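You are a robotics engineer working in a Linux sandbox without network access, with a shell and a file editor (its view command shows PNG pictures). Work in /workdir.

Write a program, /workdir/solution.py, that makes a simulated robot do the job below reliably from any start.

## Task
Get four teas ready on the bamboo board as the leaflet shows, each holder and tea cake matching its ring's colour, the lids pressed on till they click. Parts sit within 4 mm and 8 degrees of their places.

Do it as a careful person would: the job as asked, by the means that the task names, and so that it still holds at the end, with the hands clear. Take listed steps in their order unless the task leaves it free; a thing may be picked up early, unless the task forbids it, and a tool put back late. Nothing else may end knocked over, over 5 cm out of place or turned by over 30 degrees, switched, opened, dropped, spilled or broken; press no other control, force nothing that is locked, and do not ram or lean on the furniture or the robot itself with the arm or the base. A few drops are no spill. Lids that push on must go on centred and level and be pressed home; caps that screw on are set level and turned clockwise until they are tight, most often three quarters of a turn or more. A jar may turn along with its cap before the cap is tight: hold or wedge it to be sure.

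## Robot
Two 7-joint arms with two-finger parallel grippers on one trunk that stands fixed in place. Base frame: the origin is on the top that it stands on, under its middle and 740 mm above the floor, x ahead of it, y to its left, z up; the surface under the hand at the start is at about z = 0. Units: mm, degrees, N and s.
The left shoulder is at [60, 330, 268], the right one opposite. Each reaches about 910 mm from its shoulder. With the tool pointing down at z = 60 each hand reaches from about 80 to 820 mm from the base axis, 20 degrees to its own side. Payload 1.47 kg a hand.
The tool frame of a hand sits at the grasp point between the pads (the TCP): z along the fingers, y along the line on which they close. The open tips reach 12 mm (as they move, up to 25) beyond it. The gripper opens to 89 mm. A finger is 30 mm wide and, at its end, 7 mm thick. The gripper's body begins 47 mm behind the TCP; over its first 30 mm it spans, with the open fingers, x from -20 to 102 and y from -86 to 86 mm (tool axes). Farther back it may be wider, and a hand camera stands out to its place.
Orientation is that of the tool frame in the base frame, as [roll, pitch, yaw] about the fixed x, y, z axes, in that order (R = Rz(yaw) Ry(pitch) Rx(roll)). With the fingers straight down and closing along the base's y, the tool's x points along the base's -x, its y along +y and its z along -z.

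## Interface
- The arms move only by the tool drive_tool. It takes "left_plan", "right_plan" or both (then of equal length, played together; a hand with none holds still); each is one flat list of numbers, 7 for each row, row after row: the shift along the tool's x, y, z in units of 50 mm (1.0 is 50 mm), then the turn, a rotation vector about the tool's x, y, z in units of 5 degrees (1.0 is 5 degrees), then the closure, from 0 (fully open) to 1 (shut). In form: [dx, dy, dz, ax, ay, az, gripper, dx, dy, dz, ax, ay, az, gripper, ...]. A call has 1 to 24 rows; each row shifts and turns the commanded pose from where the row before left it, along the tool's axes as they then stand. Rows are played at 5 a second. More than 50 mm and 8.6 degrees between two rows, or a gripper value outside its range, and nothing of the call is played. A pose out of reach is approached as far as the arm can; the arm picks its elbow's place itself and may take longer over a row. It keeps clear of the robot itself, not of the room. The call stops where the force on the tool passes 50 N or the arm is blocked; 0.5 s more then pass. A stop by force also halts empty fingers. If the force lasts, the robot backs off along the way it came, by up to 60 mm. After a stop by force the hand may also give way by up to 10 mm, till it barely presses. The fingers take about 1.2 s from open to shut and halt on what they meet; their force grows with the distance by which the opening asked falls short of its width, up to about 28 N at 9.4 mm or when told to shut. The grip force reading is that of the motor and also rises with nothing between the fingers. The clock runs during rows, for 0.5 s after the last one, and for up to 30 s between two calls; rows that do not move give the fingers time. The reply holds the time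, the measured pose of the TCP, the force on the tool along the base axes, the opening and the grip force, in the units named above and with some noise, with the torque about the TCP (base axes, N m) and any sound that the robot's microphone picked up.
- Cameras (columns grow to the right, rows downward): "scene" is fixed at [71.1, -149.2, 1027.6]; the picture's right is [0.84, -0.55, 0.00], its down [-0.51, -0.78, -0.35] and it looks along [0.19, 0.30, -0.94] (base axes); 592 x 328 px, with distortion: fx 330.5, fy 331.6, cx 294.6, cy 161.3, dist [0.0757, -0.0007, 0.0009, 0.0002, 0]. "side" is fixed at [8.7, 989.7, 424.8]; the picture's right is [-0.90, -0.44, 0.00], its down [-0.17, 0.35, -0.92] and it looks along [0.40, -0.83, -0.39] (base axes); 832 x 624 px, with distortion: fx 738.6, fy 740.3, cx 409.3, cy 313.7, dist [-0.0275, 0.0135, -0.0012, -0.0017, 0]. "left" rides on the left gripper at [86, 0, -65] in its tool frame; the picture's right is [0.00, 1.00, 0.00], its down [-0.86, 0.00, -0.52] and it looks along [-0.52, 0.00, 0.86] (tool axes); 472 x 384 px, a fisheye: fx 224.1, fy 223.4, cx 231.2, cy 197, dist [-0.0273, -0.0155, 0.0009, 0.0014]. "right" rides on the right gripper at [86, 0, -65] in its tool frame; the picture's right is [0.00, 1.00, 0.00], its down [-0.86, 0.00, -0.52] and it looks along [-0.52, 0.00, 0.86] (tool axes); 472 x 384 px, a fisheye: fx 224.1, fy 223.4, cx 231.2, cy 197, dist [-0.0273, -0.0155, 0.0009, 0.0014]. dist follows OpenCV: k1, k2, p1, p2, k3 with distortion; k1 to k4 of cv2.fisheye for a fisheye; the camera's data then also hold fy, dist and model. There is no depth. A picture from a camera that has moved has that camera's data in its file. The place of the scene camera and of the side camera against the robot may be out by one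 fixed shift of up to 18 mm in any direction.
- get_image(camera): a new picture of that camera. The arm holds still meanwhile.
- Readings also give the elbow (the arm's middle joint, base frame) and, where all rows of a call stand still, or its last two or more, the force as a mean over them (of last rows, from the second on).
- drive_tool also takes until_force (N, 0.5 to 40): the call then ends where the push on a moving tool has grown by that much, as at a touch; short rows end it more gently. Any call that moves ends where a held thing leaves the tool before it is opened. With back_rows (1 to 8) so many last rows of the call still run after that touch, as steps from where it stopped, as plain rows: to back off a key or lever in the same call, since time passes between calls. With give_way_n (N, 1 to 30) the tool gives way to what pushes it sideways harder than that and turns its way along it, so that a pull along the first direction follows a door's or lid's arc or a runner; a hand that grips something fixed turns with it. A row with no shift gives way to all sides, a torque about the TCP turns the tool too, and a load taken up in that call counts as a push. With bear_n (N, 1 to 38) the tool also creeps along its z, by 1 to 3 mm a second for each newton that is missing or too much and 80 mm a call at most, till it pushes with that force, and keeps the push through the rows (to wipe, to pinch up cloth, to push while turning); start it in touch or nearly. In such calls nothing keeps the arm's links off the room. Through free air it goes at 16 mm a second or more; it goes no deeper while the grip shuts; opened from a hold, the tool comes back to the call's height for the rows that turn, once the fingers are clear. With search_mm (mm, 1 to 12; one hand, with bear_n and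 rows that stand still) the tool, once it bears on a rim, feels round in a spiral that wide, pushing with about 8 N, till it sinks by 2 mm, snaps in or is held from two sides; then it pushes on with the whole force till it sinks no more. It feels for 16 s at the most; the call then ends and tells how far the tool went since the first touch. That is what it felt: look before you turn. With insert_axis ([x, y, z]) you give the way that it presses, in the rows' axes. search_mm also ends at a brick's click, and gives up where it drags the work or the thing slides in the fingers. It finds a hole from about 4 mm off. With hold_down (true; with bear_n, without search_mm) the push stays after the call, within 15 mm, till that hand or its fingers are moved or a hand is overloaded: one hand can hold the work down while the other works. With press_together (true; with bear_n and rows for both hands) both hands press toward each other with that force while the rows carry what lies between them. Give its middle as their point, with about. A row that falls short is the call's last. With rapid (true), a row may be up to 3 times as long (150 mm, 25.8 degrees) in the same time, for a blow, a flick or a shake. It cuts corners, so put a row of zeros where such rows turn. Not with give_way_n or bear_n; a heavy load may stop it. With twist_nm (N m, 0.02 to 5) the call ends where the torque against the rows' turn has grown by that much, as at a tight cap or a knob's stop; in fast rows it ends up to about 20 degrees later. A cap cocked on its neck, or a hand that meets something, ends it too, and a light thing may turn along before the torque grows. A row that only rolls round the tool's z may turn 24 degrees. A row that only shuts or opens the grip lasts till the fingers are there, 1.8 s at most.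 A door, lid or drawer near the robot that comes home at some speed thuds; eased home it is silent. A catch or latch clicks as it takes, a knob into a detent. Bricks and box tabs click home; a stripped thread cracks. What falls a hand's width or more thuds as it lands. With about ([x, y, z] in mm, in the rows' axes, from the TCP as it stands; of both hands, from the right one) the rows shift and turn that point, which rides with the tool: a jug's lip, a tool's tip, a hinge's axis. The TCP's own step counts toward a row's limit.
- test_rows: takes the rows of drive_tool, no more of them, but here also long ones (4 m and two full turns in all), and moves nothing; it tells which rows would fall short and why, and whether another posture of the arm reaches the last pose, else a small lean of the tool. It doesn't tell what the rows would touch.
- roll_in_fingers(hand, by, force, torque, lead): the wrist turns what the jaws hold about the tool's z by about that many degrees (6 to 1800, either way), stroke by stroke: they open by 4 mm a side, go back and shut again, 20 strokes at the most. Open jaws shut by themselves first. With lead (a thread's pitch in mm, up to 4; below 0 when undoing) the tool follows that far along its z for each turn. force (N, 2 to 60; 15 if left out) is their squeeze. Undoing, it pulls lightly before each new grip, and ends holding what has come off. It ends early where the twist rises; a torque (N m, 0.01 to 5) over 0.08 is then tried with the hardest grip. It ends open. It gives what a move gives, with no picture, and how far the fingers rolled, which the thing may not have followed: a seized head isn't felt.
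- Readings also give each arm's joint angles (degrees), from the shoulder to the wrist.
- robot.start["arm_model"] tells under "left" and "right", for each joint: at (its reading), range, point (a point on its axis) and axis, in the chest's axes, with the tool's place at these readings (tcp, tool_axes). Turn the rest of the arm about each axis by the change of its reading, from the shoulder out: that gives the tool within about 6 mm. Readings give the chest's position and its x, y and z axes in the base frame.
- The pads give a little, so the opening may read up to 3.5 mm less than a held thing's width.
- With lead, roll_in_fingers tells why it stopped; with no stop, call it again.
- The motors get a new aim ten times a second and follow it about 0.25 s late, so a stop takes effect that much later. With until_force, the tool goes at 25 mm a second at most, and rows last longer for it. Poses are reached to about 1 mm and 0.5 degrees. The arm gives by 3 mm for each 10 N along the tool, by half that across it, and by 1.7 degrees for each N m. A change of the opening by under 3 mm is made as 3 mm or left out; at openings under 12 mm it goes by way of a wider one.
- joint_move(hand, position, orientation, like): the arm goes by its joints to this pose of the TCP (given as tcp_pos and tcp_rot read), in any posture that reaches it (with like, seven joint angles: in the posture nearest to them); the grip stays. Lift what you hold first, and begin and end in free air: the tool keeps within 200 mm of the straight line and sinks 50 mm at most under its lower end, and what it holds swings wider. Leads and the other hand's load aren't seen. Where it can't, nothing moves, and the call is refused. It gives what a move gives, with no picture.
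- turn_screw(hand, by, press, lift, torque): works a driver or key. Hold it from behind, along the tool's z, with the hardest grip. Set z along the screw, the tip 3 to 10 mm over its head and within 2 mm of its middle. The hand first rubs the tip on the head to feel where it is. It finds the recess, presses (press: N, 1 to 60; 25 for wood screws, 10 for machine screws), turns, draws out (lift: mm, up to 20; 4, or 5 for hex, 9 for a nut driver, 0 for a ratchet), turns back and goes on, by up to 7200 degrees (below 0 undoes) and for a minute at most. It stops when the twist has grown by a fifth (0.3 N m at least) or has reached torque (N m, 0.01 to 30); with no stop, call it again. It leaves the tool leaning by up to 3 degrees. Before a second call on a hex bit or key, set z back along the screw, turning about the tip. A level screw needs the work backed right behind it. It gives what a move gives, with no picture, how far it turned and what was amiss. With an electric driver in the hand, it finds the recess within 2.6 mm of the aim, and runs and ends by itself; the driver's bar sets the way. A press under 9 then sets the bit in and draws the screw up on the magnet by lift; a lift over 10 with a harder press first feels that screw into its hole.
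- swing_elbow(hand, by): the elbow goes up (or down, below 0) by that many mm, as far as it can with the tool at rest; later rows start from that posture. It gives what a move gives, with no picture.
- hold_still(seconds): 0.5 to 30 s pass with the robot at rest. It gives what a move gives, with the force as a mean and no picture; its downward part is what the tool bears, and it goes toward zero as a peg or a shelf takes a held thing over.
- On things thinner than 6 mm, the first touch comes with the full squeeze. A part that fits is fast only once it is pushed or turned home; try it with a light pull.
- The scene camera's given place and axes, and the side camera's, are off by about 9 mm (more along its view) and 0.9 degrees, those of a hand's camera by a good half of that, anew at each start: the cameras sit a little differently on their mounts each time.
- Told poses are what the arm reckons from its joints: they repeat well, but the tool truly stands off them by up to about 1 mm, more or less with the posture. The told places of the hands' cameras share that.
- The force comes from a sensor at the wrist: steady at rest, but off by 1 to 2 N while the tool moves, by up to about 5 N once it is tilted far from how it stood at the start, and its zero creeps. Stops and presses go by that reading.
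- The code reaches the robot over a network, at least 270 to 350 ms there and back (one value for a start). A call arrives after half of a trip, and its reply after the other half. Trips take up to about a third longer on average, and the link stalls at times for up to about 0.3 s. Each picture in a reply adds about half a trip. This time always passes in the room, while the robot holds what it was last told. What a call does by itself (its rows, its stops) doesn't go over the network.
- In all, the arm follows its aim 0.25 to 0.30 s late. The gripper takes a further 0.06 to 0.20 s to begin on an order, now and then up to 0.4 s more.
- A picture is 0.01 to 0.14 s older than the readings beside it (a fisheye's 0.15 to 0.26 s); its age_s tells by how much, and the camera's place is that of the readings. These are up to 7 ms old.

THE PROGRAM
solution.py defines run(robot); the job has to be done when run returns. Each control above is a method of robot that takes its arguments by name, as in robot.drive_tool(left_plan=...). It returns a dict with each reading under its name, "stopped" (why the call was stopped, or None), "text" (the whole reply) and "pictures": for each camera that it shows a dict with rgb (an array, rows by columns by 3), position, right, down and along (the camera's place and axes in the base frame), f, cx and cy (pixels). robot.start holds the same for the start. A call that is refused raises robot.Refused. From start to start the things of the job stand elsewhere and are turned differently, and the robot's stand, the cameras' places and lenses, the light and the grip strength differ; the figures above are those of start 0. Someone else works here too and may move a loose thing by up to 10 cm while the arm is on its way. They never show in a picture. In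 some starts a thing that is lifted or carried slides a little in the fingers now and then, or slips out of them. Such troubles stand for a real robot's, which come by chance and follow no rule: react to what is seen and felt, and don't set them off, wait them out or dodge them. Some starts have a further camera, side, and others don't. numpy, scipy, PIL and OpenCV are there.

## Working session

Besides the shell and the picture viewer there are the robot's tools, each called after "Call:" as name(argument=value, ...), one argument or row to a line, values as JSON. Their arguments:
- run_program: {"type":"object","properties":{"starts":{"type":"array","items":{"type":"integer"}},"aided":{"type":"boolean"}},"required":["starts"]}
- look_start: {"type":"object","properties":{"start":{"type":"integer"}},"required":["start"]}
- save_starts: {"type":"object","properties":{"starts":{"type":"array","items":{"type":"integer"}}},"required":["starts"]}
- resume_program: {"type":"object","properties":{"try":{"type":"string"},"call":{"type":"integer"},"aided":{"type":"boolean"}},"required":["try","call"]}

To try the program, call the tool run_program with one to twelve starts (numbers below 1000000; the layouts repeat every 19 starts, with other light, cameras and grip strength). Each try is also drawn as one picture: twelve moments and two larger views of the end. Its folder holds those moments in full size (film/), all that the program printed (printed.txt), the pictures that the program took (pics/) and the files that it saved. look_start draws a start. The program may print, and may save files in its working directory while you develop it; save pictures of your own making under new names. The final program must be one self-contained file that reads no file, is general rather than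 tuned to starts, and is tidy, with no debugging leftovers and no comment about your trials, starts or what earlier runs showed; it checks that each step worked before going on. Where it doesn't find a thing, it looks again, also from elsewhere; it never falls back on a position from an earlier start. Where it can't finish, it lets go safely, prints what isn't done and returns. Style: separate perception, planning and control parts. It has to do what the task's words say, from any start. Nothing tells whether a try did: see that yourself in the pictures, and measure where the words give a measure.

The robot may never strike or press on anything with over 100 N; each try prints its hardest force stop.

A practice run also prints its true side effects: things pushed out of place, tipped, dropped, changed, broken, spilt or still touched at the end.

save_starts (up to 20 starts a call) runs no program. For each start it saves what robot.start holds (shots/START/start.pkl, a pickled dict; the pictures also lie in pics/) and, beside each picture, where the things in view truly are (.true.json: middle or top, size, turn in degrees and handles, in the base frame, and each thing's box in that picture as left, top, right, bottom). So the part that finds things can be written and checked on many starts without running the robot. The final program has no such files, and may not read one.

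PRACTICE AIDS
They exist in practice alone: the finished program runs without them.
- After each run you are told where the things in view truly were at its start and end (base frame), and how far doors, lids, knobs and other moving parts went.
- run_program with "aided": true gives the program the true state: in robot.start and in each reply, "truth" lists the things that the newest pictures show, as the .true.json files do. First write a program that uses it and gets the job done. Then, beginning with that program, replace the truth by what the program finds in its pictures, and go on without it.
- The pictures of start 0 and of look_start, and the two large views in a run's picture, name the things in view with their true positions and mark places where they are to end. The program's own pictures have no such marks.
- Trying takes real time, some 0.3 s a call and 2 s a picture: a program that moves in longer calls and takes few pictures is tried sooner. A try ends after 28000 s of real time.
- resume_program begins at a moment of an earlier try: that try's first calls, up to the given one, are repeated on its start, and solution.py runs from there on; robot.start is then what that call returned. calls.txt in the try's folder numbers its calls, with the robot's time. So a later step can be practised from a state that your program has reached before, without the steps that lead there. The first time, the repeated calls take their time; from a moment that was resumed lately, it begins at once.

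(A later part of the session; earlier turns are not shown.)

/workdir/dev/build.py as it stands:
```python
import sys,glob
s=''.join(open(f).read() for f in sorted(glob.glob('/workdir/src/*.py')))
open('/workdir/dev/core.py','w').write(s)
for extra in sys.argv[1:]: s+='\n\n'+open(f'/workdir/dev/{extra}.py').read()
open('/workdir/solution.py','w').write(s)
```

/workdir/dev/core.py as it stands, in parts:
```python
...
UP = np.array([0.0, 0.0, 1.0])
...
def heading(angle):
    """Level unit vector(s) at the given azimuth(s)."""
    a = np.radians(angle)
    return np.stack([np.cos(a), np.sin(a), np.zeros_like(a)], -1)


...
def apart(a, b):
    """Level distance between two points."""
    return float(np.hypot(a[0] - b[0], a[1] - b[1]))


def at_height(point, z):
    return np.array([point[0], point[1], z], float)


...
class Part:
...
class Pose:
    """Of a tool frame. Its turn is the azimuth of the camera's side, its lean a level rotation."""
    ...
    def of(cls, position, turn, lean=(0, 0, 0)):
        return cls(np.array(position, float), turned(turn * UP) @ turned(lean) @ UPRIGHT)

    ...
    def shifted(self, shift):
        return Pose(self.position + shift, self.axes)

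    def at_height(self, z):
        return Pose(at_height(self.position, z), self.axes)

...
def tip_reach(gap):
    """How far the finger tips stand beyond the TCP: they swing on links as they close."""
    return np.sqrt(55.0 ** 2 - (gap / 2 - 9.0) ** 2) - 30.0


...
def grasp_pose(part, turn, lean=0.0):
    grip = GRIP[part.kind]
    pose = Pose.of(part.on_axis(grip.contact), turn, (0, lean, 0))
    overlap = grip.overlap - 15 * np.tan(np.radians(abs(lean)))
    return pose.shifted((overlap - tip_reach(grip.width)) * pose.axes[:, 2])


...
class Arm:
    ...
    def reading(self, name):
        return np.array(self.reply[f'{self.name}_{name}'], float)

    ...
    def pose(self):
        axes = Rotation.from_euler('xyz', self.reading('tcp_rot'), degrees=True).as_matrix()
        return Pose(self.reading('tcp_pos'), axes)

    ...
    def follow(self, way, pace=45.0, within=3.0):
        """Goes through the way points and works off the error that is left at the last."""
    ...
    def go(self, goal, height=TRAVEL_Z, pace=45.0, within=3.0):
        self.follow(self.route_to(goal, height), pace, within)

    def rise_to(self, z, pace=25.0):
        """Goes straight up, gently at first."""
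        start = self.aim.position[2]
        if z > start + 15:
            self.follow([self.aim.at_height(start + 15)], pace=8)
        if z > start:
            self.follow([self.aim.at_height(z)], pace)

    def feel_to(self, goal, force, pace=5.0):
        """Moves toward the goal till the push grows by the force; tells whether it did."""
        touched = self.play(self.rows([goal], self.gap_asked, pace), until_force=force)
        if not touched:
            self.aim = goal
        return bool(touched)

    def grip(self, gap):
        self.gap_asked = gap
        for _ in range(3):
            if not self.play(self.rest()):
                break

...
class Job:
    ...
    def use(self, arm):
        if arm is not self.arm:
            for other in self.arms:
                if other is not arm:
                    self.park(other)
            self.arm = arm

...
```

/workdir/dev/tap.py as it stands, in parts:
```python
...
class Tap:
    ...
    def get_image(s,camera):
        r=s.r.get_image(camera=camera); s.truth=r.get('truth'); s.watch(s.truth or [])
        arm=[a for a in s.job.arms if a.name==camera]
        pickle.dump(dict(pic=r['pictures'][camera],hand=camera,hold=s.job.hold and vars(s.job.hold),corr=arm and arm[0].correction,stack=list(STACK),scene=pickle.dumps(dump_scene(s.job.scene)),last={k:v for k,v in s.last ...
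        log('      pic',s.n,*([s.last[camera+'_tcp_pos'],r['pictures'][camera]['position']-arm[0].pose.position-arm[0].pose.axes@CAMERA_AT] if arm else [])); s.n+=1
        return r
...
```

```bash
cd /workdir; cat > dev/e4.py <<'E'
np.set_printoptions(precision=1,suppress=True,linewidth=200)
LOG=open('log.txt','w')
def log(*a): print(*a,file=LOG,flush=True)
import pickle
def run(robot):
    job=Job(robot)
    def near(tr,word,c): return min((t for t in tr if word in t['name']),key=lambda t:apart(t['centre'],c))
    T=robot.start['truth']; B=near(T,'board',(0,0))['centre']
    cups=sorted((np.array(t['centre'],float) for t in T if 'guest' in t['name']),key=lambda c:c[1])
    cakes=sorted((np.array(t['centre'],float) for t in T if 'cake' in t['name']),key=lambda c:c[1])
    log(len(cups),len(cakes))
    seed=int(abs(robot.start['left_tcp_pos'][0])*10)
    rng=np.random.default_rng(seed); n=0
    for ci,c in enumerate(cups):
      try:
        arm=job.arms[0 if c[1]<B[1] else 1]; job.use(arm)
        def st(): return f"{arm.gap:.1f}/{arm.reading('finger_force'):.1f}"+('!' if arm.reply['stopped'] else '')+('CRACK' if 'crack' in arm.heard else '')
        arm.gap_asked=24; arm.go(Pose.of((c[0]-40,c[1],150),0)); t=near(robot.get_image(camera=arm.name)['truth'],'guest',c); c=np.array(t['centre'],float)
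        for rep in range(2):
            arm.heard=''
            # outer finger toward +x or -x (free of neighbours)
            turn=90*arm.side+rng.uniform(-25,25); side=rng.choice([-1,1]); roll=(9,10)[rep]
            out=side*heading(turn-90)      # tool y = heading(turn-90)
            g=Pose.of(at_height(c,4+62)+28.8*out,turn,(side*roll,0,0)); g=g.shifted((9-tip_reach(6))*g.axes[:,2])
            assert g.axes[:,2]@out<0
            arm.go(g.at_height(125),125); arm.follow([g],pace=12,within=1); arm.grip(0); o=[st()]
            h=arm.pose.position; t1=near(arm.reply['truth'],'guest',c)
            arm.follow([g.shifted(10*UP)],pace=8);arm.follow([g.shifted(60*UP)],pace=25); o.append(st())
            r=robot.get_image(camera=arm.name); t2=near(r['truth'],'guest',c)
            pickle.dump(dict(pic=r['pictures'][arm.name],hand=arm.name,last={k:v for k,v in arm.reply.items() if k not in('pictures','truth')},truth=r['truth']),open(f'v{n:03d}_{arm.name}_pinch.pkl','wb')); n+=1
            d=np.array(t2['centre'])-c-(arm.pose.position-h)
            arm.follow([g.shifted(4*UP)],pace=20,within=1); arm.feel_to(g.shifted(-4*UP),3,1.2); arm.grip(24); t3=near(arm.reply['truth'],'guest',c)
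            log(ci,'pinch',roll,*o,'tilt',t1['tilt'],t2['tilt'],'held out/along/z',np.array([d@out,d@heading(turn),d[2]]),'after',np.array(t3['centre'])-c,'yaw',t['yaw'],t2['yaw'],'turn',round(turn))
            c=np.array(t3['centre'],float); t=t3; arm.follow([arm.aim.at_height(125)],pace=15)
        k=[q for q in cakes if (q[1]<B[1])==(c[1]<B[1])]
        if not k: continue
        k=k[0]; cakes=[q for q in cakes if q is not k]
        depth,gap=[(8,33),(12,32),(16,30.5),(8,36),(3,38),(12,31)][rng.integers(6)]
        arm.gap_asked=44; turn=90*arm.side
        g=grasp_pose(Part('cake','red',at_height(k,4)),turn); arm.go(g.at_height(150)); k=np.array(near(robot.get_image(camera=arm.name)['truth'],'cake',k)['centre'],float)
        g=grasp_pose(Part('cake','red',at_height(k,4)),turn); arm.follow([g],pace=25,within=1); arm.grip(22); arm.rise_to(150)
        rel=Pose.of(at_height(c,78-depth+tip_reach(26.5)),turn); arm.go(rel.at_height(150)); robot.get_image(camera=arm.name)
        arm.follow([rel],pace=10,within=.9); t0=near(arm.reply['truth'],'cake',c); arm.heard=''
        arm.grip(gap); o=st(); arm.grip(22); o+=' '+st(); arm.follow([rel.at_height(150).shifted(-75*heading(turn))][:0]+[rel.at_height(150)],pace=20); arm.follow([arm.aim.shifted(-75*heading(turn))])
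        tr=robot.get_image(camera=arm.name)['truth']; t1=near(tr,'cake',c); t2=near(tr,'guest',c); e=np.array(t1['centre'])-t0['centre']
        log(ci,'cake',depth,gap,o,'held',np.array(t0['centre'])-c,'landed x/y/z',np.array([e@heading(turn),e@heading(turn-90),e[2]]),'tilt',t1['tilt'],'cup moved',np.array(t2['centre'])-c,arm.heard)
      except Setback as e:
        log('setback',e); arm.aim=arm.pose; arm.grip(arm.gap_asked); arm.rise_to(150)
E
python3 dev/build.py e4; python3 - <<'E'
import sys; sys.path.insert(0,'dev')
from core import *
for turn in (0,90):
  for side in (1,-1):
    g=Pose.of((0,0,0),turn,(side*9,0,0)); print(turn,side,g.axes[:,1].round(2),heading(turn-90).round(2),g.axes[:,2].round(2))
E
```

```text
0 1 [ 0.   -0.99 -0.16] [ 0. -1.  0.] [ 0.    0.16 -0.99]
0 -1 [ 0.   -0.99  0.16] [ 0. -1.  0.] [ 0.   -0.16 -0.99]
90 1 [ 0.99 -0.   -0.16] [1. 0. 0.] [-0.16  0.   -0.99]
90 -1 [ 0.99 -0.    0.16] [1. 0. 0.] [ 0.16 -0.   -0.99]
```

Call:
run_program(
  starts=[2,3,5,7,12,16,21,24],
  aided=true,
)

```text
start 2: the program ran to its end; ended at 305 s after 155 calls; force stops 0; side effects: none; picture: runs/018_start2/film.png
truly, at the start (base frame, mm): bamboo cup board middle [295.0, 40.0, 9.0], turned -90.0 degrees; blue cup holder middle [107.0, 144.0, 21.0], turned 136.0 degrees; white guest cup middle [452.0, 415.0, 41.0], turned -130.0 degrees; blue tea cake middle [380.0, -260.0, 14.0], turned 0.0 degrees; green cup holder middle [224.0, 365.0, 25.0], turned 97.0 degrees; white guest cup middle [452.0, 265.0, 41.0], turned -50.0 degrees; green tea cake middle [300.0, -260.0, 14.0], turned 0.0 degrees; yellow cup holder middle [231.0, -180.0, 25.0], turned 75.0 degrees; white guest cup middle [452.0, -185.0, 41.0], turned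 -130.0 degrees; yellow tea cake middle [300.0, 340.0, 14.0], turned 0.0 degrees; red cup holder middle [231.0, -340.0, 25.0], turned -75.0 degrees; white guest cup middle [452.0, -335.0, 41.0], turned -50.0 degrees; red tea cake middle [380.0, 340.0, 14.0], turned 0.0 degrees; white cup lid middle [340.0, 428.0, 13.0], turned 0.0 degrees; white cup lid middle [340.0, 252.0, 13.0], turned 0.0 degrees; white cup lid middle [340.0, -172.0, 13.0], turned 0.0 degrees
truly, at the end (base frame, mm): bamboo cup board middle [295.0, 40.0, 9.0], turned -90.0 degrees; blue cup holder middle [107.0, 144.0, 21.0], turned 136.0 degrees; white guest cup middle [455.0, 413.0, 41.0], turned -133.0 degrees; blue tea cake middle [449.0, -335.0, 20.0], turned 0.0 degrees; green cup holder middle [224.0, 365.0, 25.0], turned 97.0 degrees; white guest cup middle [456.0, 264.0, 41.0], turned -52.0 degrees; green tea cake middle [460.0, -186.0, 20.0], turned 0.0 degrees; yellow cup holder middle [231.0, -180.0, 25.0], turned 75.0 degrees; white guest cup middle [460.0, -186.0, 41.0], turned -131.0 degrees; yellow tea cake middle [457.0, 264.0, 20.0], turned 0.0 degrees; red cup holder middle [231.0, -340.0, 25.0], turned -75.0 degrees; white guest cup middle [448.0, -335.0, 41.0], turned -54.0 degrees; red tea cake middle [455.0, 413.0, 20.0], turned 0.0 degrees; white cup lid middle [340.0, 428.0, 13.0], turned 0.0 degrees; white cup lid middle [340.0, 252.0, 13.0], turned 0.0 degrees; white cup lid middle [340.0, -172.0, 13.0], turned 0.0 degrees

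start 3: the program ran to its end; ended at 308 s after 153 calls; force stops 0; side effects: none; picture: runs/018_start3/film.png
truly, at the start (base frame, mm): bamboo cup board middle [295.0, -10.0, 9.0], turned -90.0 degrees; blue cup holder middle [212.0, 363.0, 25.0], turned 119.0 degrees; white guest cup middle [452.0, 365.0, 41.0], turned -130.0 degrees; blue tea cake middle [380.0, -310.0, 14.0], turned 0.0 degrees; green cup holder middle [231.0, 210.0, 25.0], turned -75.0 degrees; white guest cup middle [452.0, 215.0, 41.0], turned -50.0 degrees; green tea cake middle [300.0, -310.0, 14.0], turned 0.0 degrees; yellow cup holder middle [231.0, -230.0, 25.0], turned 75.0 degrees; white guest cup middle [452.0, -235.0, 41.0], turned -130.0 degrees; yellow tea cake middle [300.0, 290.0, 14.0], turned 0.0 degrees; red cup holder middle [231.0, -390.0, 25.0], turned -75.0 degrees; white guest cup middle [452.0, -385.0, 41.0], turned -50.0 degrees; red tea cake middle [380.0, 290.0, 14.0], turned 0.0 degrees; white cup lid middle [340.0, 378.0, 13.0], turned 0.0 degrees; white cup lid middle [340.0, 202.0, 13.0], turned 0.0 degrees; white cup lid middle [340.0, -222.0, 13.0], turned 0.0 degrees
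truly, at the end (base frame, mm): bamboo cup board middle [295.0, -10.0, 9.0], turned -90.0 degrees; blue cup holder middle [212.0, 363.0, 25.0], turned 119.0 degrees; white guest cup middle [447.0, 364.0, 41.0], turned -131.0 degrees; blue tea cake middle [444.0, -384.0, 20.0], turned 0.0 degrees; green cup holder middle [231.0, 210.0, 25.0], turned -75.0 degrees; white guest cup middle [457.0, 213.0, 41.0], turned -49.0 degrees; green tea cake middle [448.0, -235.0, 20.0], turned 0.0 degrees; yellow cup holder middle [231.0, -230.0, 25.0], turned 75.0 degrees; white guest cup middle [448.0, -235.0, 41.0], turned -126.0 degrees; yellow tea cake middle [457.0, 213.0, 20.0], turned 9.0 degrees; red cup holder middle [231.0, -390.0, 25.0], turned -75.0 degrees; white guest cup middle [445.0, -384.0, 41.0], turned -49.0 degrees; red tea cake middle [446.0, 365.0, 20.0], turned 0.0 degrees; white cup lid middle [340.0, 378.0, 13.0], turned 0.0 degrees; white cup lid middle [340.0, 202.0, 13.0], turned 0.0 degrees; white cup lid middle [340.0, -222.0, 13.0], turned 0.0 degrees

start 5: the program ran to its end; ended at 299 s after 154 calls; force stops 0; side effects: none; picture: runs/018_start5/film.png
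truly, at the start (base frame, mm): bamboo cup board middle [292.0, 39.0, 9.0], turned -87.0 degrees; blue cup holder middle [231.0, 420.0, 25.0], turned 75.0 degrees; white guest cup middle [452.0, 415.0, 41.0], turned -130.0 degrees; blue tea cake middle [380.0, -260.0, 14.0], turned 0.0 degrees; green cup holder middle [36.0, 177.0, 21.0], turned -118.0 degrees; white guest cup middle [452.0, 265.0, 41.0], turned -50.0 degrees; green tea cake middle [300.0, -260.0, 14.0], turned 0.0 degrees; yellow cup holder middle [231.0, -180.0, 25.0], turned 75.0 degrees; white guest cup middle [452.0, -185.0, 41.0], turned -130.0 degrees; yellow tea cake middle [300.0, 340.0, 14.0], turned 0.0 degrees; red cup holder middle [231.0, -340.0, 25.0], turned -75.0 degrees; white guest cup middle [452.0, -335.0, 41.0], turned -50.0 degrees; red tea cake middle [380.0, 340.0, 14.0], turned 0.0 degrees; white cup lid middle [340.0, 428.0, 13.0], turned 0.0 degrees; white cup lid middle [340.0, 252.0, 13.0], turned 0.0 degrees; white cup lid middle [340.0, -172.0, 13.0], turned 0.0 degrees
truly, at the end (base frame, mm): bamboo cup board middle [292.0, 39.0, 9.0], turned -87.0 degrees; blue cup holder middle [231.0, 420.0, 25.0], turned 75.0 degrees; white guest cup middle [453.0, 416.0, 41.0], turned -129.0 degrees; blue tea cake middle [453.0, -336.0, 20.0], turned 0.0 degrees; green cup holder middle [36.0, 177.0, 21.0], turned -118.0 degrees; white guest cup middle [447.0, 265.0, 41.0], turned -48.0 degrees; green tea cake middle [452.0, -185.0, 20.0], turned -1.0 degrees; yellow cup holder middle [231.0, -180.0, 25.0], turned 75.0 degrees; white guest cup middle [451.0, -185.0, 41.0], turned -132.0 degrees; yellow tea cake middle [443.0, 265.0, 20.0], turned 0.0 degrees; red cup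 holder middle [231.0, -340.0, 25.0], turned -75.0 degrees; white guest cup middle [452.0, -336.0, 41.0], turned -50.0 degrees; red tea cake middle [453.0, 416.0, 20.0], turned 0.0 degrees; white cup lid middle [340.0, 428.0, 13.0], turned 0.0 degrees; white cup lid middle [340.0, 252.0, 13.0], turned 0.0 degrees; white cup lid middle [340.0, -172.0, 13.0], turned 0.0 degrees

start 7: the program ran to its end; ended at 307 s after 152 calls; force stops 0; side effects: none; picture: runs/018_start7/film.png
truly, at the start (base frame, mm): bamboo cup board middle [289.0, 46.0, 9.0], turned -93.0 degrees; blue cup holder middle [231.0, 420.0, 25.0], turned 75.0 degrees; white guest cup middle [452.0, 415.0, 41.0], turned -130.0 degrees; blue tea cake middle [380.0, -260.0, 14.0], turned 0.0 degrees; green cup holder middle [102.0, 207.0, 21.0], turned -7.0 degrees; white guest cup middle [452.0, 265.0, 41.0], turned -50.0 degrees; green tea cake middle [300.0, -260.0, 14.0], turned 0.0 degrees; yellow cup holder middle [231.0, -180.0, 25.0], turned 75.0 degrees; white guest cup middle [452.0, -185.0, 41.0], turned -130.0 degrees; yellow tea cake middle [300.0, 340.0, 14.0], turned 0.0 degrees; red cup holder middle [231.0, -340.0, 25.0], turned -75.0 degrees; white guest cup middle [452.0, -335.0, 41.0], turned -50.0 degrees; red tea cake middle [380.0, 340.0, 14.0], turned 0.0 degrees; white cup lid middle [340.0, 428.0, 13.0], turned 0.0 degrees; white cup lid middle [340.0, 252.0, 13.0], turned 0.0 degrees; white cup lid middle [340.0, -172.0, 13.0], turned 0.0 degrees
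truly, at the end (base frame, mm): bamboo cup board middle [289.0, 46.0, 9.0], turned -93.0 degrees; blue cup holder middle [231.0, 420.0, 25.0], turned 75.0 degrees; white guest cup middle [454.0, 414.0, 41.0], turned -131.0 degrees; blue tea cake middle [446.0, -335.0, 20.0], turned 0.0 degrees; green cup holder middle [102.0, 207.0, 21.0], turned -7.0 degrees; white guest cup middle [457.0, 266.0, 41.0], turned -51.0 degrees; green tea cake middle [453.0, -187.0, 20.0], turned 0.0 degrees; yellow cup holder middle [231.0, -180.0, 25.0], turned 75.0 degrees; white guest cup middle [453.0, -186.0, 41.0], turned -130.0 degrees; yellow tea cake middle [457.0, 266.0, 20.0], turned 0.0 degrees; red cup holder middle [231.0, -340.0, 25.0], turned -75.0 degrees; white guest cup middle [446.0, -335.0, 41.0], turned -51.0 degrees; red tea cake middle [454.0, 414.0, 20.0], turned 0.0 degrees; white cup lid middle [340.0, 428.0, 13.0], turned 0.0 degrees; white cup lid middle [340.0, 252.0, 13.0], turned 0.0 degrees; white cup lid middle [340.0, -172.0, 13.0], turned 0.0 degrees

start 12: the program ran to its end; ended at 314 s after 157 calls; force stops 0; side effects: none; picture: runs/018_start12/film.png
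truly, at the start (base frame, mm): bamboo cup board middle [295.0, 40.0, 9.0], turned -90.0 degrees; blue cup holder middle [198.0, 380.0, 25.0], turned 78.0 degrees; white guest cup middle [443.0, 425.0, 41.0], turned -129.0 degrees; blue tea cake middle [378.0, -251.0, 14.0], turned 1.0 degrees; green cup holder middle [77.0, 131.0, 21.0], turned -83.0 degrees; white guest cup middle [445.0, 275.0, 41.0], turned -49.0 degrees; green tea cake middle [298.0, -252.0, 14.0], turned 1.0 degrees; yellow cup holder middle [229.0, -173.0, 25.0], turned 76.0 degrees; white guest cup middle [450.0, -175.0, 41.0], turned -129.0 degrees; yellow tea cake middle [292.0, 348.0, 14.0], turned 1.0 degrees; red cup holder middle [230.0, -332.0, 25.0], turned -74.0 degrees; white guest cup middle [451.0, -325.0, 41.0], turned -49.0 degrees; red tea cake middle [372.0, 349.0, 14.0], turned 1.0 degrees; white cup lid middle [331.0, 437.0, 13.0], turned 1.0 degrees; white cup lid middle [333.0, 261.0, 13.0], turned 1.0 degrees; white cup lid middle [338.0, -163.0, 13.0], turned 1.0 degrees
truly, at the end (base frame, mm): bamboo cup board middle [295.0, 40.0, 9.0], turned -90.0 degrees; blue cup holder middle [198.0, 380.0, 25.0], turned 78.0 degrees; white guest cup middle [441.0, 427.0, 41.0], turned -129.0 degrees; blue tea cake middle [448.0, -177.0, 20.0], turned 1.0 degrees; green cup holder middle [77.0, 131.0, 21.0], turned -83.0 degrees; white guest cup middle [451.0, 273.0, 41.0], turned -43.0 degrees; green tea cake middle [451.0, -323.0, 20.0], turned 1.0 degrees; yellow cup holder middle [229.0, -173.0, 25.0], turned 76.0 degrees; white guest cup middle [447.0, -175.0, 41.0], turned -129.0 degrees; yellow tea cake middle [451.0, 273.0, 20.0], turned 1.0 degrees; red cup holder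 middle [230.0, -332.0, 25.0], turned -74.0 degrees; white guest cup middle [451.0, -323.0, 41.0], turned -50.0 degrees; red tea cake middle [440.0, 426.0, 20.0], turned 1.0 degrees; white cup lid middle [331.0, 437.0, 13.0], turned 1.0 degrees; white cup lid middle [333.0, 261.0, 13.0], turned 1.0 degrees; white cup lid middle [337.0, -163.0, 13.0], turned 1.0 degrees

start 16: the program ran to its end; ended at 300 s after 154 calls; force stops 0; side effects: none; picture: runs/018_start16/film.png
truly, at the start (base frame, mm): bamboo cup board middle [265.0, 35.0, 9.0], turned -89.0 degrees; blue cup holder middle [203.0, 364.0, 25.0], turned 10.0 degrees; white guest cup middle [435.0, 413.0, 41.0], turned -129.0 degrees; blue tea cake middle [375.0, -263.0, 14.0], turned 1.0 degrees; green cup holder middle [195.0, 246.0, 25.0], turned 148.0 degrees; white guest cup middle [438.0, 263.0, 41.0], turned -49.0 degrees; green tea cake middle [295.0, -264.0, 14.0], turned 1.0 degrees; yellow cup holder middle [225.0, -186.0, 25.0], turned 76.0 degrees; white guest cup middle [446.0, -187.0, 41.0], turned -129.0 degrees; yellow tea cake middle [285.0, 336.0, 14.0], turned 1.0 degrees; red cup holder middle [227.0, -345.0, 25.0], turned -74.0 degrees; white guest cup middle [448.0, -337.0, 41.0], turned -49.0 degrees; red tea cake middle [365.0, 337.0, 14.0], turned 1.0 degrees; white cup lid middle [323.0, 424.0, 13.0], turned 1.0 degrees; white cup lid middle [326.0, 248.0, 13.0], turned 1.0 degrees; white cup lid middle [333.0, -176.0, 13.0], turned 1.0 degrees
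truly, at the end (base frame, mm): bamboo cup board middle [265.0, 35.0, 9.0], turned -89.0 degrees; blue cup holder middle [203.0, 364.0, 25.0], turned 10.0 degrees; white guest cup middle [440.0, 415.0, 41.0], turned -131.0 degrees; blue tea cake middle [448.0, -185.0, 20.0], turned 2.0 degrees; green cup holder middle [195.0, 246.0, 25.0], turned 148.0 degrees; white guest cup middle [438.0, 262.0, 41.0], turned -48.0 degrees; green tea cake middle [449.0, -335.0, 20.0], turned 2.0 degrees; yellow cup holder middle [225.0, -186.0, 25.0], turned 76.0 degrees; white guest cup middle [447.0, -186.0, 41.0], turned -130.0 degrees; yellow tea cake middle [438.0, 260.0, 20.0], turned 2.0 degrees; red cup holder middle [227.0, -345.0, 25.0], turned -74.0 degrees; white guest cup middle [450.0, -334.0, 41.0], turned -50.0 degrees; red tea cake middle [440.0, 414.0, 20.0], turned 1.0 degrees; white cup lid middle [323.0, 424.0, 13.0], turned 1.0 degrees; white cup lid middle [326.0, 248.0, 13.0], turned 1.0 degrees; white cup lid middle [333.0, -176.0, 13.0], turned 1.0 degrees

start 21: the program ran to its end; ended at 306 s after 153 calls; force stops 0; side effects: none; picture: runs/018_start21/film.png
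truly, at the start (base frame, mm): bamboo cup board middle [295.0, 40.0, 9.0], turned -90.0 degrees; blue cup holder middle [107.0, 144.0, 21.0], turned 136.0 degrees; white guest cup middle [452.0, 415.0, 41.0], turned -130.0 degrees; blue tea cake middle [380.0, -260.0, 14.0], turned 0.0 degrees; green cup holder middle [224.0, 365.0, 25.0], turned 97.0 degrees; white guest cup middle [452.0, 265.0, 41.0], turned -50.0 degrees; green tea cake middle [300.0, -260.0, 14.0], turned 0.0 degrees; yellow cup holder middle [231.0, -180.0, 25.0], turned 75.0 degrees; white guest cup middle [452.0, -185.0, 41.0], turned -130.0 degrees; yellow tea cake middle [300.0, 340.0, 14.0], turned 0.0 degrees; red cup holder middle [231.0, -340.0, 25.0], turned -75.0 degrees; white guest cup middle [452.0, -335.0, 41.0], turned -50.0 degrees; red tea cake middle [380.0, 340.0, 14.0], turned 0.0 degrees; white cup lid middle [340.0, 428.0, 13.0], turned 0.0 degrees; white cup lid middle [340.0, 252.0, 13.0], turned 0.0 degrees; white cup lid middle [340.0, -172.0, 13.0], turned 0.0 degrees
truly, at the end (base frame, mm): bamboo cup board middle [295.0, 40.0, 9.0], turned -90.0 degrees; blue cup holder middle [107.0, 144.0, 21.0], turned 136.0 degrees; white guest cup middle [457.0, 414.0, 41.0], turned -129.0 degrees; blue tea cake middle [448.0, -335.0, 20.0], turned 0.0 degrees; green cup holder middle [243.0, 266.0, 25.0], turned 92.0 degrees; white guest cup middle [451.0, 265.0, 41.0], turned -51.0 degrees; green tea cake middle [456.0, -185.0, 20.0], turned 0.0 degrees; yellow cup holder middle [231.0, -180.0, 25.0], turned 75.0 degrees; white guest cup middle [453.0, -185.0, 41.0], turned -130.0 degrees; yellow tea cake middle [451.0, 265.0, 20.0], turned 0.0 degrees; red cup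 holder middle [231.0, -340.0, 25.0], turned -75.0 degrees; white guest cup middle [448.0, -335.0, 41.0], turned -50.0 degrees; red tea cake middle [453.0, 414.0, 20.0], turned -1.0 degrees; white cup lid middle [340.0, 428.0, 13.0], turned 0.0 degrees; white cup lid middle [340.0, 252.0, 13.0], turned 0.0 degrees; white cup lid middle [340.0, -172.0, 13.0], turned 0.0 degrees

start 24: the program crashed; ended at 285 s after 141 calls; force stops 0; side effects: tea cup blue is still touched; picture: runs/018_start24/film.png
truly, at the start (base frame, mm): bamboo cup board middle [292.0, 39.0, 9.0], turned -87.0 degrees; blue cup holder middle [231.0, 420.0, 25.0], turned 75.0 degrees; white guest cup middle [452.0, 415.0, 41.0], turned -130.0 degrees; blue tea cake middle [380.0, -260.0, 14.0], turned 0.0 degrees; green cup holder middle [36.0, 177.0, 21.0], turned -118.0 degrees; white guest cup middle [452.0, 265.0, 41.0], turned -50.0 degrees; green tea cake middle [300.0, -260.0, 14.0], turned 0.0 degrees; yellow cup holder middle [231.0, -180.0, 25.0], turned 75.0 degrees; white guest cup middle [452.0, -185.0, 41.0], turned -130.0 degrees; yellow tea cake middle [300.0, 340.0, 14.0], turned 0.0 degrees; red cup holder middle [231.0, -340.0, 25.0], turned -75.0 degrees; white guest cup middle [452.0, -335.0, 41.0], turned -50.0 degrees; red tea cake middle [380.0, 340.0, 14.0], turned 0.0 degrees; white cup lid middle [340.0, 428.0, 13.0], turned 0.0 degrees; white cup lid middle [340.0, 252.0, 13.0], turned 0.0 degrees; white cup lid middle [340.0, -172.0, 13.0], turned 0.0 degrees
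truly, at the end (base frame, mm): bamboo cup board middle [292.0, 39.0, 9.0], turned -87.0 degrees; blue cup holder middle [228.0, 437.0, 25.0], turned 76.0 degrees; white guest cup middle [409.0, 383.0, 33.0], turned -117.0 degrees; blue tea cake middle [454.0, -334.0, 20.0], turned 0.0 degrees; green cup holder middle [36.0, 177.0, 21.0], turned -118.0 degrees; white guest cup middle [456.0, 289.0, 41.0], turned -49.0 degrees; green tea cake middle [456.0, -185.0, 20.0], turned 0.0 degrees; yellow cup holder middle [231.0, -180.0, 25.0], turned 75.0 degrees; white guest cup middle [457.0, -185.0, 41.0], turned -130.0 degrees; yellow tea cake middle [456.0, 289.0, 20.0], turned 1.0 degrees; red cup holder middle [231.0, -340.0, 25.0], turned -75.0 degrees; white guest cup middle [454.0, -334.0, 41.0], turned -52.0 degrees; red tea cake middle [378.0, 360.0, 14.0], turned 1.0 degrees; white cup lid middle [337.0, 447.0, 13.0], turned 1.0 degrees; white cup lid middle [340.0, 271.0, 13.0], turned 1.0 degrees; white cup lid middle [340.0, -172.0, 13.0], turned 0.0 degrees
Traceback (most recent call last):
  File "solution.py", line 1569, in run
    g=grasp_pose(Part('cake','red',at_height(k,4)),turn); arm.follow([g],pace=25,within=1); arm.grip(22); arm.rise_to(150)
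                                                          ~~~~~~~~~~^^^^^^^^^^^^^^^^^^^^^^
  File "solution.py", line 1094, in follow
    raise Setback(f'the {self.name} arm fell short')
<run_path>.Setback: the left arm fell short

During handling of the above exception, another exception occurred:

Traceback (most recent call last):
  File "solution.py", line 1576, in run
    log('setback',e); arm.aim=arm.pose; arm.grip(arm.gap_asked); arm.rise_to(150)
                                                                 ~~~~~~~~~~~^^^^^
  File "solution.py", line 1107, in rise_to
    self.follow([self.aim.at_height(start + 15)], pace=8)
    ~~~~~~~~~~~^^^^^^^^^^^^^^^^^^^^^^^^^^^^^^^^^^^^^^^^^^
  File "solution.py", line 1094, in follow
    raise Setback(f'the {self.name} arm fell short')
<run_path>.Setback: the left arm fell short
```

```bash
cd /workdir; cat runs/018_*/log.txt | grep cake | sort -k3,4 | cut -c1-150; cat runs/018_*/log.txt | grep pinch | sed 's/held out.along.z//' | sort -k3,3 | cut -c3-130; tail -5 runs/018_start24/log.txt
```

```text
0 cake 12 31 30.8/0.0 21.9/0.1 held [ 0.  0. 31.] landed x/y/z [  0.   0. -52.] tilt 0 cup moved [0. 0. 0.] 
0 cake 12 31 30.8/0.1 22.0/0.0 held [ 1.  0. 31.] landed x/y/z [  0.   0. -52.] tilt 0 cup moved [0. 0. 0.] 
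2 cake 12 31 30.7/0.2 22.1/0.1 held [ 0.  0. 32.] landed x/y/z [ -0.  -4. -53.] tilt 0 cup moved [0. 0. 0.] 
2 cake 12 31 30.8/0.0 21.9/0.1 held [ 0.  0. 32.] landed x/y/z [  0.   1. -53.] tilt 0 cup moved [0. 0. 0.] 
3 cake 12 31 30.7/0.1 22.1/0.0 held [ 0.  1. 31.] landed x/y/z [ -1.   0. -52.] tilt 0 cup moved [0. 0. 0.] 
3 cake 12 31 30.8/0.0 22.0/0.0 held [ 0.  1. 31.] landed x/y/z [ -0.  -1. -52.] tilt 0 cup moved [0. 0. 0.] 
1 cake 12 32 31.5/0.0 21.7/0.0 held [ 1.  0. 31.] landed x/y/z [ -0.   1. -52.] tilt 0 cup moved [0. 0. 0.] 
1 cake 12 32 31.7/0.0 21.6/0.1 held [ 1.  0. 31.] landed x/y/z [  0.   0. -52.] tilt 0 cup moved [0. 0. 0.] 
2 cake 12 32 31.2/0.1 21.1/0.0 held [ 0.  0. 32.] landed x/y/z [  0.   0. -53.] tilt 0 cup moved [0. 0. 0.] 
2 cake 12 32 31.6/0.0 21.6/0.0 held [ 0.  0. 31.] landed x/y/z [  0.   0. -52.] tilt 0 cup moved [0. 0. 0.] 
3 cake 12 32 31.6/0.0 21.6/0.1 held [ 0.  0. 32.] landed x/y/z [  0.   0. -53.] tilt 0 cup moved [0. 0. 0.] 
0 cake 16 30.5 29.2/0.0 22.0/0.0 held [ 0.  0. 28.] landed x/y/z [  0.   0. -49.] tilt 0 cup moved [0. 0. 0.] 
0 cake 16 30.5 30.4/0.1 21.6/0.0 held [ 0.  0. 27.] landed x/y/z [  0.  -1. -48.] tilt 0 cup moved [0. 0. 0.] 
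1 cake 16 30.5 30.0/0.0 22.4/0.1 held [ 0.  0. 27.] landed x/y/z [  1.   0. -48.] tilt 0 cup moved [0. 0. 0.] 
1 cake 16 30.5 30.8/0.2 21.9/0.1 held [ 0. -1. 29.] landed x/y/z [ -1.   1. -50.] tilt 0 cup moved [0. 0. 0.] 
2 cake 16 30.5 29.2/0.1 22.0/0.1 held [ 0.  0. 29.] landed x/y/z [  0.   0. -50.] tilt 0 cup moved [0. 0. 0.] 
3 cake 16 30.5 30.4/0.2 22.3/0.1 held [ 0. -1. 28.] landed x/y/z [  0.   0. -49.] tilt 0 cup moved [0. 0. 0.] 
0 cake 3 38 38.0/0.1 22.0/0.0 held [ 0.  0. 40.] landed x/y/z [  0.   0. -61.] tilt 0 cup moved [0. 0. 0.] 
0 cake 3 38 38.0/0.2 22.0/0.0 held [ 0.  0. 40.] landed x/y/z [  0.   0. -61.] tilt 0 cup moved [0. 0. 0.] 
1 cake 3 38 38.0/0.1 22.0/0.0 held [ 0. -1. 41.] landed x/y/z [  1.  -1. -62.] tilt 0 cup moved [0. 0. 0.] 
1 cake 3 38 38.1/0.0 22.0/0.0 held [-1.  0. 40.] landed x/y/z [  0.  -1. -61.] tilt 0 cup moved [0. 0. 0.] 
2 cake 3 38 38.0/0.0 22.0/0.1 held [ 1.  0. 40.] landed x/y/z [  0.   0. -61.] tilt 0 cup moved [0. 0. 0.] 
3 cake 3 38 38.0/0.1 22.0/0.1 held [ 0.  0. 41.] landed x/y/z [  0.   0. -62.] tilt 0 cup moved [0. 0. 0.] 
0 cake 8 33 32.8/0.1 22.0/0.0 held [-1.  0. 36.] landed x/y/z [  0.  -1. -57.] tilt 0 cup moved [0. 0. 0.] 
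2 cake 8 33 32.8/0.1 22.0/0.2 held [ 0.  0. 36.] landed x/y/z [  0.   0. -57.] tilt 0 cup moved [0. 0. 0.] 
2 cake 8 33 32.9/0.0 22.0/0.0 held [ 0. -1. 35.] landed x/y/z [ -1.   0. -56.] tilt 0 cup moved [0. 0. 0.] 
3 cake 8 33 32.8/0.1 22.0/0.2 held [-1.  0. 35.] landed x/y/z [ -0.  -3. -56.] tilt 0 cup moved [0. 0. 0.] 
0 cake 8 36 35.3/0.1 22.3/0.0 held [ 0. -1. 35.] landed x/y/z [  0.   0. -56.] tilt 0 cup moved [1. 0. 0.] 
1 cake 8 36 35.3/0.0 22.0/0.1 held [ 0.  1. 36.] landed x/y/z [  0.  -1. -57.] tilt 0 cup moved [0. 0. 0.] 
1 cake 8 36 36.0/0.1 22.0/0.0 held [ 0.  0. 35.] landed x/y/z [  0.  -3. -56.] tilt 0 cup moved [0. 0. 0.] 
3 cake 8 36 36.0/0.3 22.0/0.1 held [-1.  0. 36.] landed x/y/z [ -1.   0. -57.] tilt 0 cup moved [0. 0. 0.] 
pinch 10 6.0/27.2 6.0/27.2 tilt 1 1  [ 0.2  0.1 -0.6] after [2. 1. 0.] yaw -49.0 -49.0 turn -67
pinch 10 6.1/23.9 5.5/24.3 tilt 1 1  [ 1.5 -0.1  4.4] after [-2.  0.  0.] yaw -51.0 -54.0 turn -70
pinch 10 6.4/27.4 6.4/27.3 tilt 1 2  [ 1.1  0.4 -0.1] after [-2. -1.  0.] yaw -50.0 -50.0 turn -91
pinch 10 6.8/24.9 6.8/24.8 tilt 1 2  [ 0.8  1.1 -0.3] after [-3. -1.  0.] yaw -51.0 -52.0 turn -79
pinch 10 6.8/25.9 6.8/26.0 tilt 1 2  [ 2.1 -0.9 -0.3] after [-3.  0.  0.] yaw -50.0 -49.0 turn -80
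pinch 10 6.8/27.2 6.8/27.9 tilt 1 1  [ 0.5 -0.1  0.1] after [-2.  1.  0.] yaw -51.0 -50.0 turn -113
pinch 10 6.8/27.3 6.8/27.6 tilt 1 1  [ 0.7  0.5 -0.7] after [-1.  0.  0.] yaw -51.0 -52.0 turn -84
pinch 10 6.8/28.1 6.8/27.5 tilt 1 2  [ 0.5 -0.3  0.1] after [2. 0. 0.] yaw -50.0 -50.0 turn -85
pinch 10 5.6/24.0 5.6/24.6 tilt 0 1  [ 1.1 -0.3  0. ] after [-2.  0.  0.] yaw -130.0 -130.0 turn -114
pinch 10 5.6/26.7 5.6/26.7 tilt 1 1  [ 1.1 -0.4  0.7] after [-2.  0.  0.] yaw -130.0 -129.0 turn -85
pinch 10 6.4/25.6 6.4/26.6 tilt 1 1  [ 1.7 -0.3 -0. ] after [-3.  1.  0.] yaw -128.0 -126.0 turn -107
pinch 10 6.8/24.1 6.8/25.2 tilt 0 4  [ 2.4 -0.2 -1.7] after [ 5. -1.  0.] yaw -131.0 -132.0 turn -105
pinch 10 6.8/27.2 6.8/27.2 tilt 1 1  [ 0.4 -1.2 -0.4] after [0. 1. 0.] yaw -129.0 -129.0 turn -69
pinch 10 6.8/27.4 6.8/27.2 tilt 1 1  [ 1.2 -0.2  0.1] after [-2.  1.  0.] yaw -132.0 -131.0 turn -103
pinch 10 6.8/27.4 6.8/27.6 tilt 1 2  [ 0.6  0.  -0.4] after [2. 0. 0.] yaw -132.0 -130.0 turn -99
pinch 10 6.8/27.6 6.8/26.8 tilt 1 2  [1.9 0.6 0.8] after [-2. -1.  0.] yaw -129.0 -130.0 turn -67
pinch 10 5.5/25.9 5.5/25.7 tilt 1 1  [ 1.  -0.4  0.2] after [ 2. -1.  0.] yaw -49.0 -49.0 turn 86
pinch 10 5.6/26.4 5.6/26.6 tilt 1 2  [ 1.6 -0.  -0.3] after [2. 0. 0.] yaw -48.0 -48.0 turn 87
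pinch 10 5.6/26.9 5.6/26.7 tilt 1 1  [ 0.5 -0.3  0.1] after [ 2. -1.  0.] yaw -51.0 -51.0 turn 83
pinch 10 6.1/24.0 5.5/23.7 tilt 1 1  [ 0.9  0.1 -0.4] after [1. 0. 0.] yaw -52.0 -52.0 turn 85
pinch 10 6.4/24.5 6.4/24.2 tilt 1 1  [0.8 0.2 0.1] after [1. 0. 0.] yaw -52.0 -52.0 turn 88
pinch 10 6.8/27.1 6.8/27.3 tilt 1 2  [ 0.3 -0.2  0. ] after [2. 0. 0.] yaw -44.0 -43.0 turn 74
pinch 10 6.8/27.3 6.8/28.0 tilt 1 2  [ 1.8  0.3 -0.6] after [-2.  0.  0.] yaw -49.0 -47.0 turn 105
pinch 10 6.8/27.7 6.8/27.6 tilt 1 1  [ 0.9  0.  -0.2] after [2. 1. 0.] yaw -49.0 -50.0 turn 107
pinch 10 0.0/23.0 0.0/22.5 tilt 0 0  [ 14.8 -59.  -59.9] after [-24. -56.   0.] yaw -129.0 -128.0 turn 81
pinch 10 5.6/23.6 5.6/24.0 tilt 1 1  [ 1.5 -0.   0.2] after [-1.  0.  0.] yaw -130.0 -131.0 turn 93
pinch 10 6.0/26.9 6.0/27.7 tilt 1 2  [ 1.4 -0.5 -0.5] after [2. 0. 0.] yaw -130.0 -129.0 turn 98
pinch 10 6.8/24.7 6.8/24.9 tilt 1 2  [0.8 0.4 0. ] after [ 2. -1.  0.] yaw -132.0 -133.0 turn 82
pinch 10 6.8/26.7 6.8/26.3 tilt 1 2  [ 1.9 -0.4 -0.4] after [-2.  0.  0.] yaw -130.0 -131.0 turn 85
pinch 10 6.8/27.1 6.8/27.4 tilt 1 2  [ 1.3  0.  -0. ] after [-3.  1.  0.] yaw -130.0 -129.0 turn 83
pinch 10 6.8/27.4 6.8/27.4 tilt 1 1  [ 0.9 -0.4 -0.2] after [2. 1. 0.] yaw -130.0 -132.0 turn 105
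pinch 10 6.8/27.6 6.8/27.8 tilt 1 1  [ 1.1 -0.4  0.2] after [-1.  1.  0.] yaw -130.0 -130.0 turn 77
pinch 9 5.5/23.3 5.5/23.9 tilt 1 2  [ 0.9 -0.1  0.1] after [-2.  0.  0.] yaw -50.0 -50.0 turn -96
pinch 9 5.5/26.0 5.5/25.6 tilt 1 2  [ 2.8 -0.3 -0.8] after [-4.  1.  0.] yaw -50.0 -50.0 turn -96
pinch 9 5.9/27.0 5.9/27.5 tilt 1 2  [ 1.7 -0.2 -1. ] after [3. 1. 0.] yaw -50.0 -51.0 turn -68
pinch 9 5.9/27.1 5.9/27.2 tilt 1 2  [ 1.5 -0.8  0.2] after [3. 2. 0.] yaw -49.0 -51.0 turn -68
pinch 9 6.8/24.8 6.8/24.7 tilt 1 2  [ 0.8  0.4 -0.9] after [-3.  1.  0.] yaw -50.0 -51.0 turn -114
pinch 9 6.8/27.2 6.8/27.7 tilt 1 3  [ 0.8  0.1 -0.2] after [-2. -1.  0.] yaw -50.0 -50.0 turn -76
pinch 9 6.8/27.5 6.8/27.6 tilt 1 2  [0.3 0.3 0.3] after [-2.  1.  0.] yaw -50.0 -50.0 turn -110
pinch 9 6.8/27.6 6.8/28.2 tilt 1 2  [ 0.8 -0.4  0.3] after [-2.  1.  0.] yaw -49.0 -49.0 turn -108
pinch 9 5.6/26.8 5.6/27.5 tilt 1 2  [ 1.  -0.1 -1. ] after [3. 1. 0.] yaw -130.0 -130.0 turn -84
pinch 9 5.9/27.2 5.6/26.6 tilt 1 2  [ 1.9 -1.   0. ] after [3. 1. 0.] yaw -129.0 -130.0 turn -86
pinch 9 6.0/24.1 5.6/23.6 tilt 1 2  [2.2 0.5 0. ] after [ 3. -1.  0.] yaw -130.0 -130.0 turn -86
pinch 9 6.0/27.0 6.0/26.7 tilt 1 2  [1.4 0.1 0.3] after [-3. -1.  0.] yaw -129.0 -129.0 turn -81
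pinch 9 6.5/27.0 6.5/27.2 tilt 1 2  [ 1.8 -1.   0. ] after [3. 0. 0.] yaw -130.0 -131.0 turn -91
pinch 9 6.8/25.1 6.8/24.6 tilt 1 2  [ 1.9  0.8 -0.3] after [3. 0. 0.] yaw -130.0 -130.0 turn -71
pinch 9 6.8/26.7 6.8/26.5 tilt 1 2  [1.2 0.2 0.5] after [-1. -1.  0.] yaw -130.0 -129.0 turn -68
pinch 9 6.8/27.8 6.8/27.6 tilt 1 2  [ 0.3 -0.7  0.3] after [ 1. -1.  0.] yaw -130.0 -132.0 turn -103
pinch 9 6.0/27.5 6.0/27.3 tilt 1 3  [ 1.5  0.6 -0.6] after [-3.  0.  0.] yaw -50.0 -49.0 turn 88
pinch 9 6.4/24.3 6.4/24.2 tilt 1 2  [ 1.2  0.2 -1. ] after [4. 1. 0.] yaw -50.0 -51.0 turn 109
pinch 9 6.4/27.5 6.4/27.2 tilt 1 3  [ 1.2 -0.  -0.5] after [-3.  1.  0.] yaw -50.0 -50.0 turn 80
pinch 9 6.5/24.5 6.1/23.7 tilt 1 2  [ 1.8 -0.2 -0.3] after [ 3. -1.  0.] yaw -50.0 -52.0 turn 82
pinch 9 6.8/26.8 6.8/27.0 tilt 1 2  [ 0.3 -0.5  0. ] after [ 3. -1.  0.] yaw -50.0 -49.0 turn 66
pinch 9 6.8/27.2 6.8/27.7 tilt 1 3  [ 1.3  0.2 -0.3] after [-2. -1.  0.] yaw -49.0 -48.0 turn 104
pinch 9 6.8/27.6 6.8/27.1 tilt 1 2  [ 0.5 -0.4 -0.3] after [1. 1. 0.] yaw -50.0 -50.0 turn 101
pinch 9 6.8/27.8 6.8/27.8 tilt 1 2  [ 1.9 -0.1 -1. ] after [ 4. -2.  0.] yaw -49.0 -50.0 turn 66
pinch 9 5.5/26.0 5.5/26.1 tilt 1 2  [ 1.4  0.3 -0.3] after [-3. -1.  0.] yaw -130.0 -130.0 turn 96
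pinch 9 5.7/26.5 5.7/26.9 tilt 1 2  [2.1 0.1 0. ] after [-2.  0.  0.] yaw -130.0 -129.0 turn 66
pinch 9 5.9/26.8 5.6/26.6 tilt 1 2  [ 0.9  0.9 -0.7] after [3. 1. 0.] yaw -129.0 -130.0 turn 94
pinch 9 6.8/24.5 6.8/24.6 tilt 1 2  [ 0.6 -0.1 -0.2] after [ 1. -1.  0.] yaw -130.0 -131.0 turn 79
pinch 9 6.8/24.6 6.8/24.9 tilt 1 2  [ 0.9  0.4 -0.3] after [ 3. -1.  0.] yaw -130.0 -131.0 turn 73
pinch 9 6.8/27.3 6.8/28.0 tilt 1 2  [ 1.  -0.4 -0.3] after [-1.  1.  0.] yaw -129.0 -129.0 turn 81
pinch 9 6.8/27.4 6.8/27.7 tilt 1 3  [ 2.3  0.4 -1. ] after [4. 0. 0.] yaw -130.0 -131.0 turn 74
pinch 9 6.8/27.8 6.8/27.6 tilt 1 2  [ 1.  -0.4 -0.5] after [ 3. -1.  0.] yaw -130.0 -130.0 turn 77
2 pinch 10 6.8/27.7 6.8/27.6 tilt 1 1 held out/along/z [ 0.9  0.  -0.2] after [2. 1. 0.] yaw -49.0 -50.0 turn 107
2 cake 12 31 30.8/0.0 21.9/0.1 held [ 0.  0. 32.] landed x/y/z [  0.   1. -53.] tilt 0 cup moved [0. 0. 0.] 
3 pinch 9 5.7/26.5 5.7/26.9 tilt 1 2 held out/along/z [2.1 0.1 0. ] after [-2.  0.  0.] yaw -130.0 -129.0 turn 66
3 pinch 10 0.0/23.0 0.0/22.5 tilt 0 0 held out/along/z [ 14.8 -59.  -59.9] after [-24. -56.   0.] yaw -129.0 -128.0 turn 81
setback the left arm fell short
```

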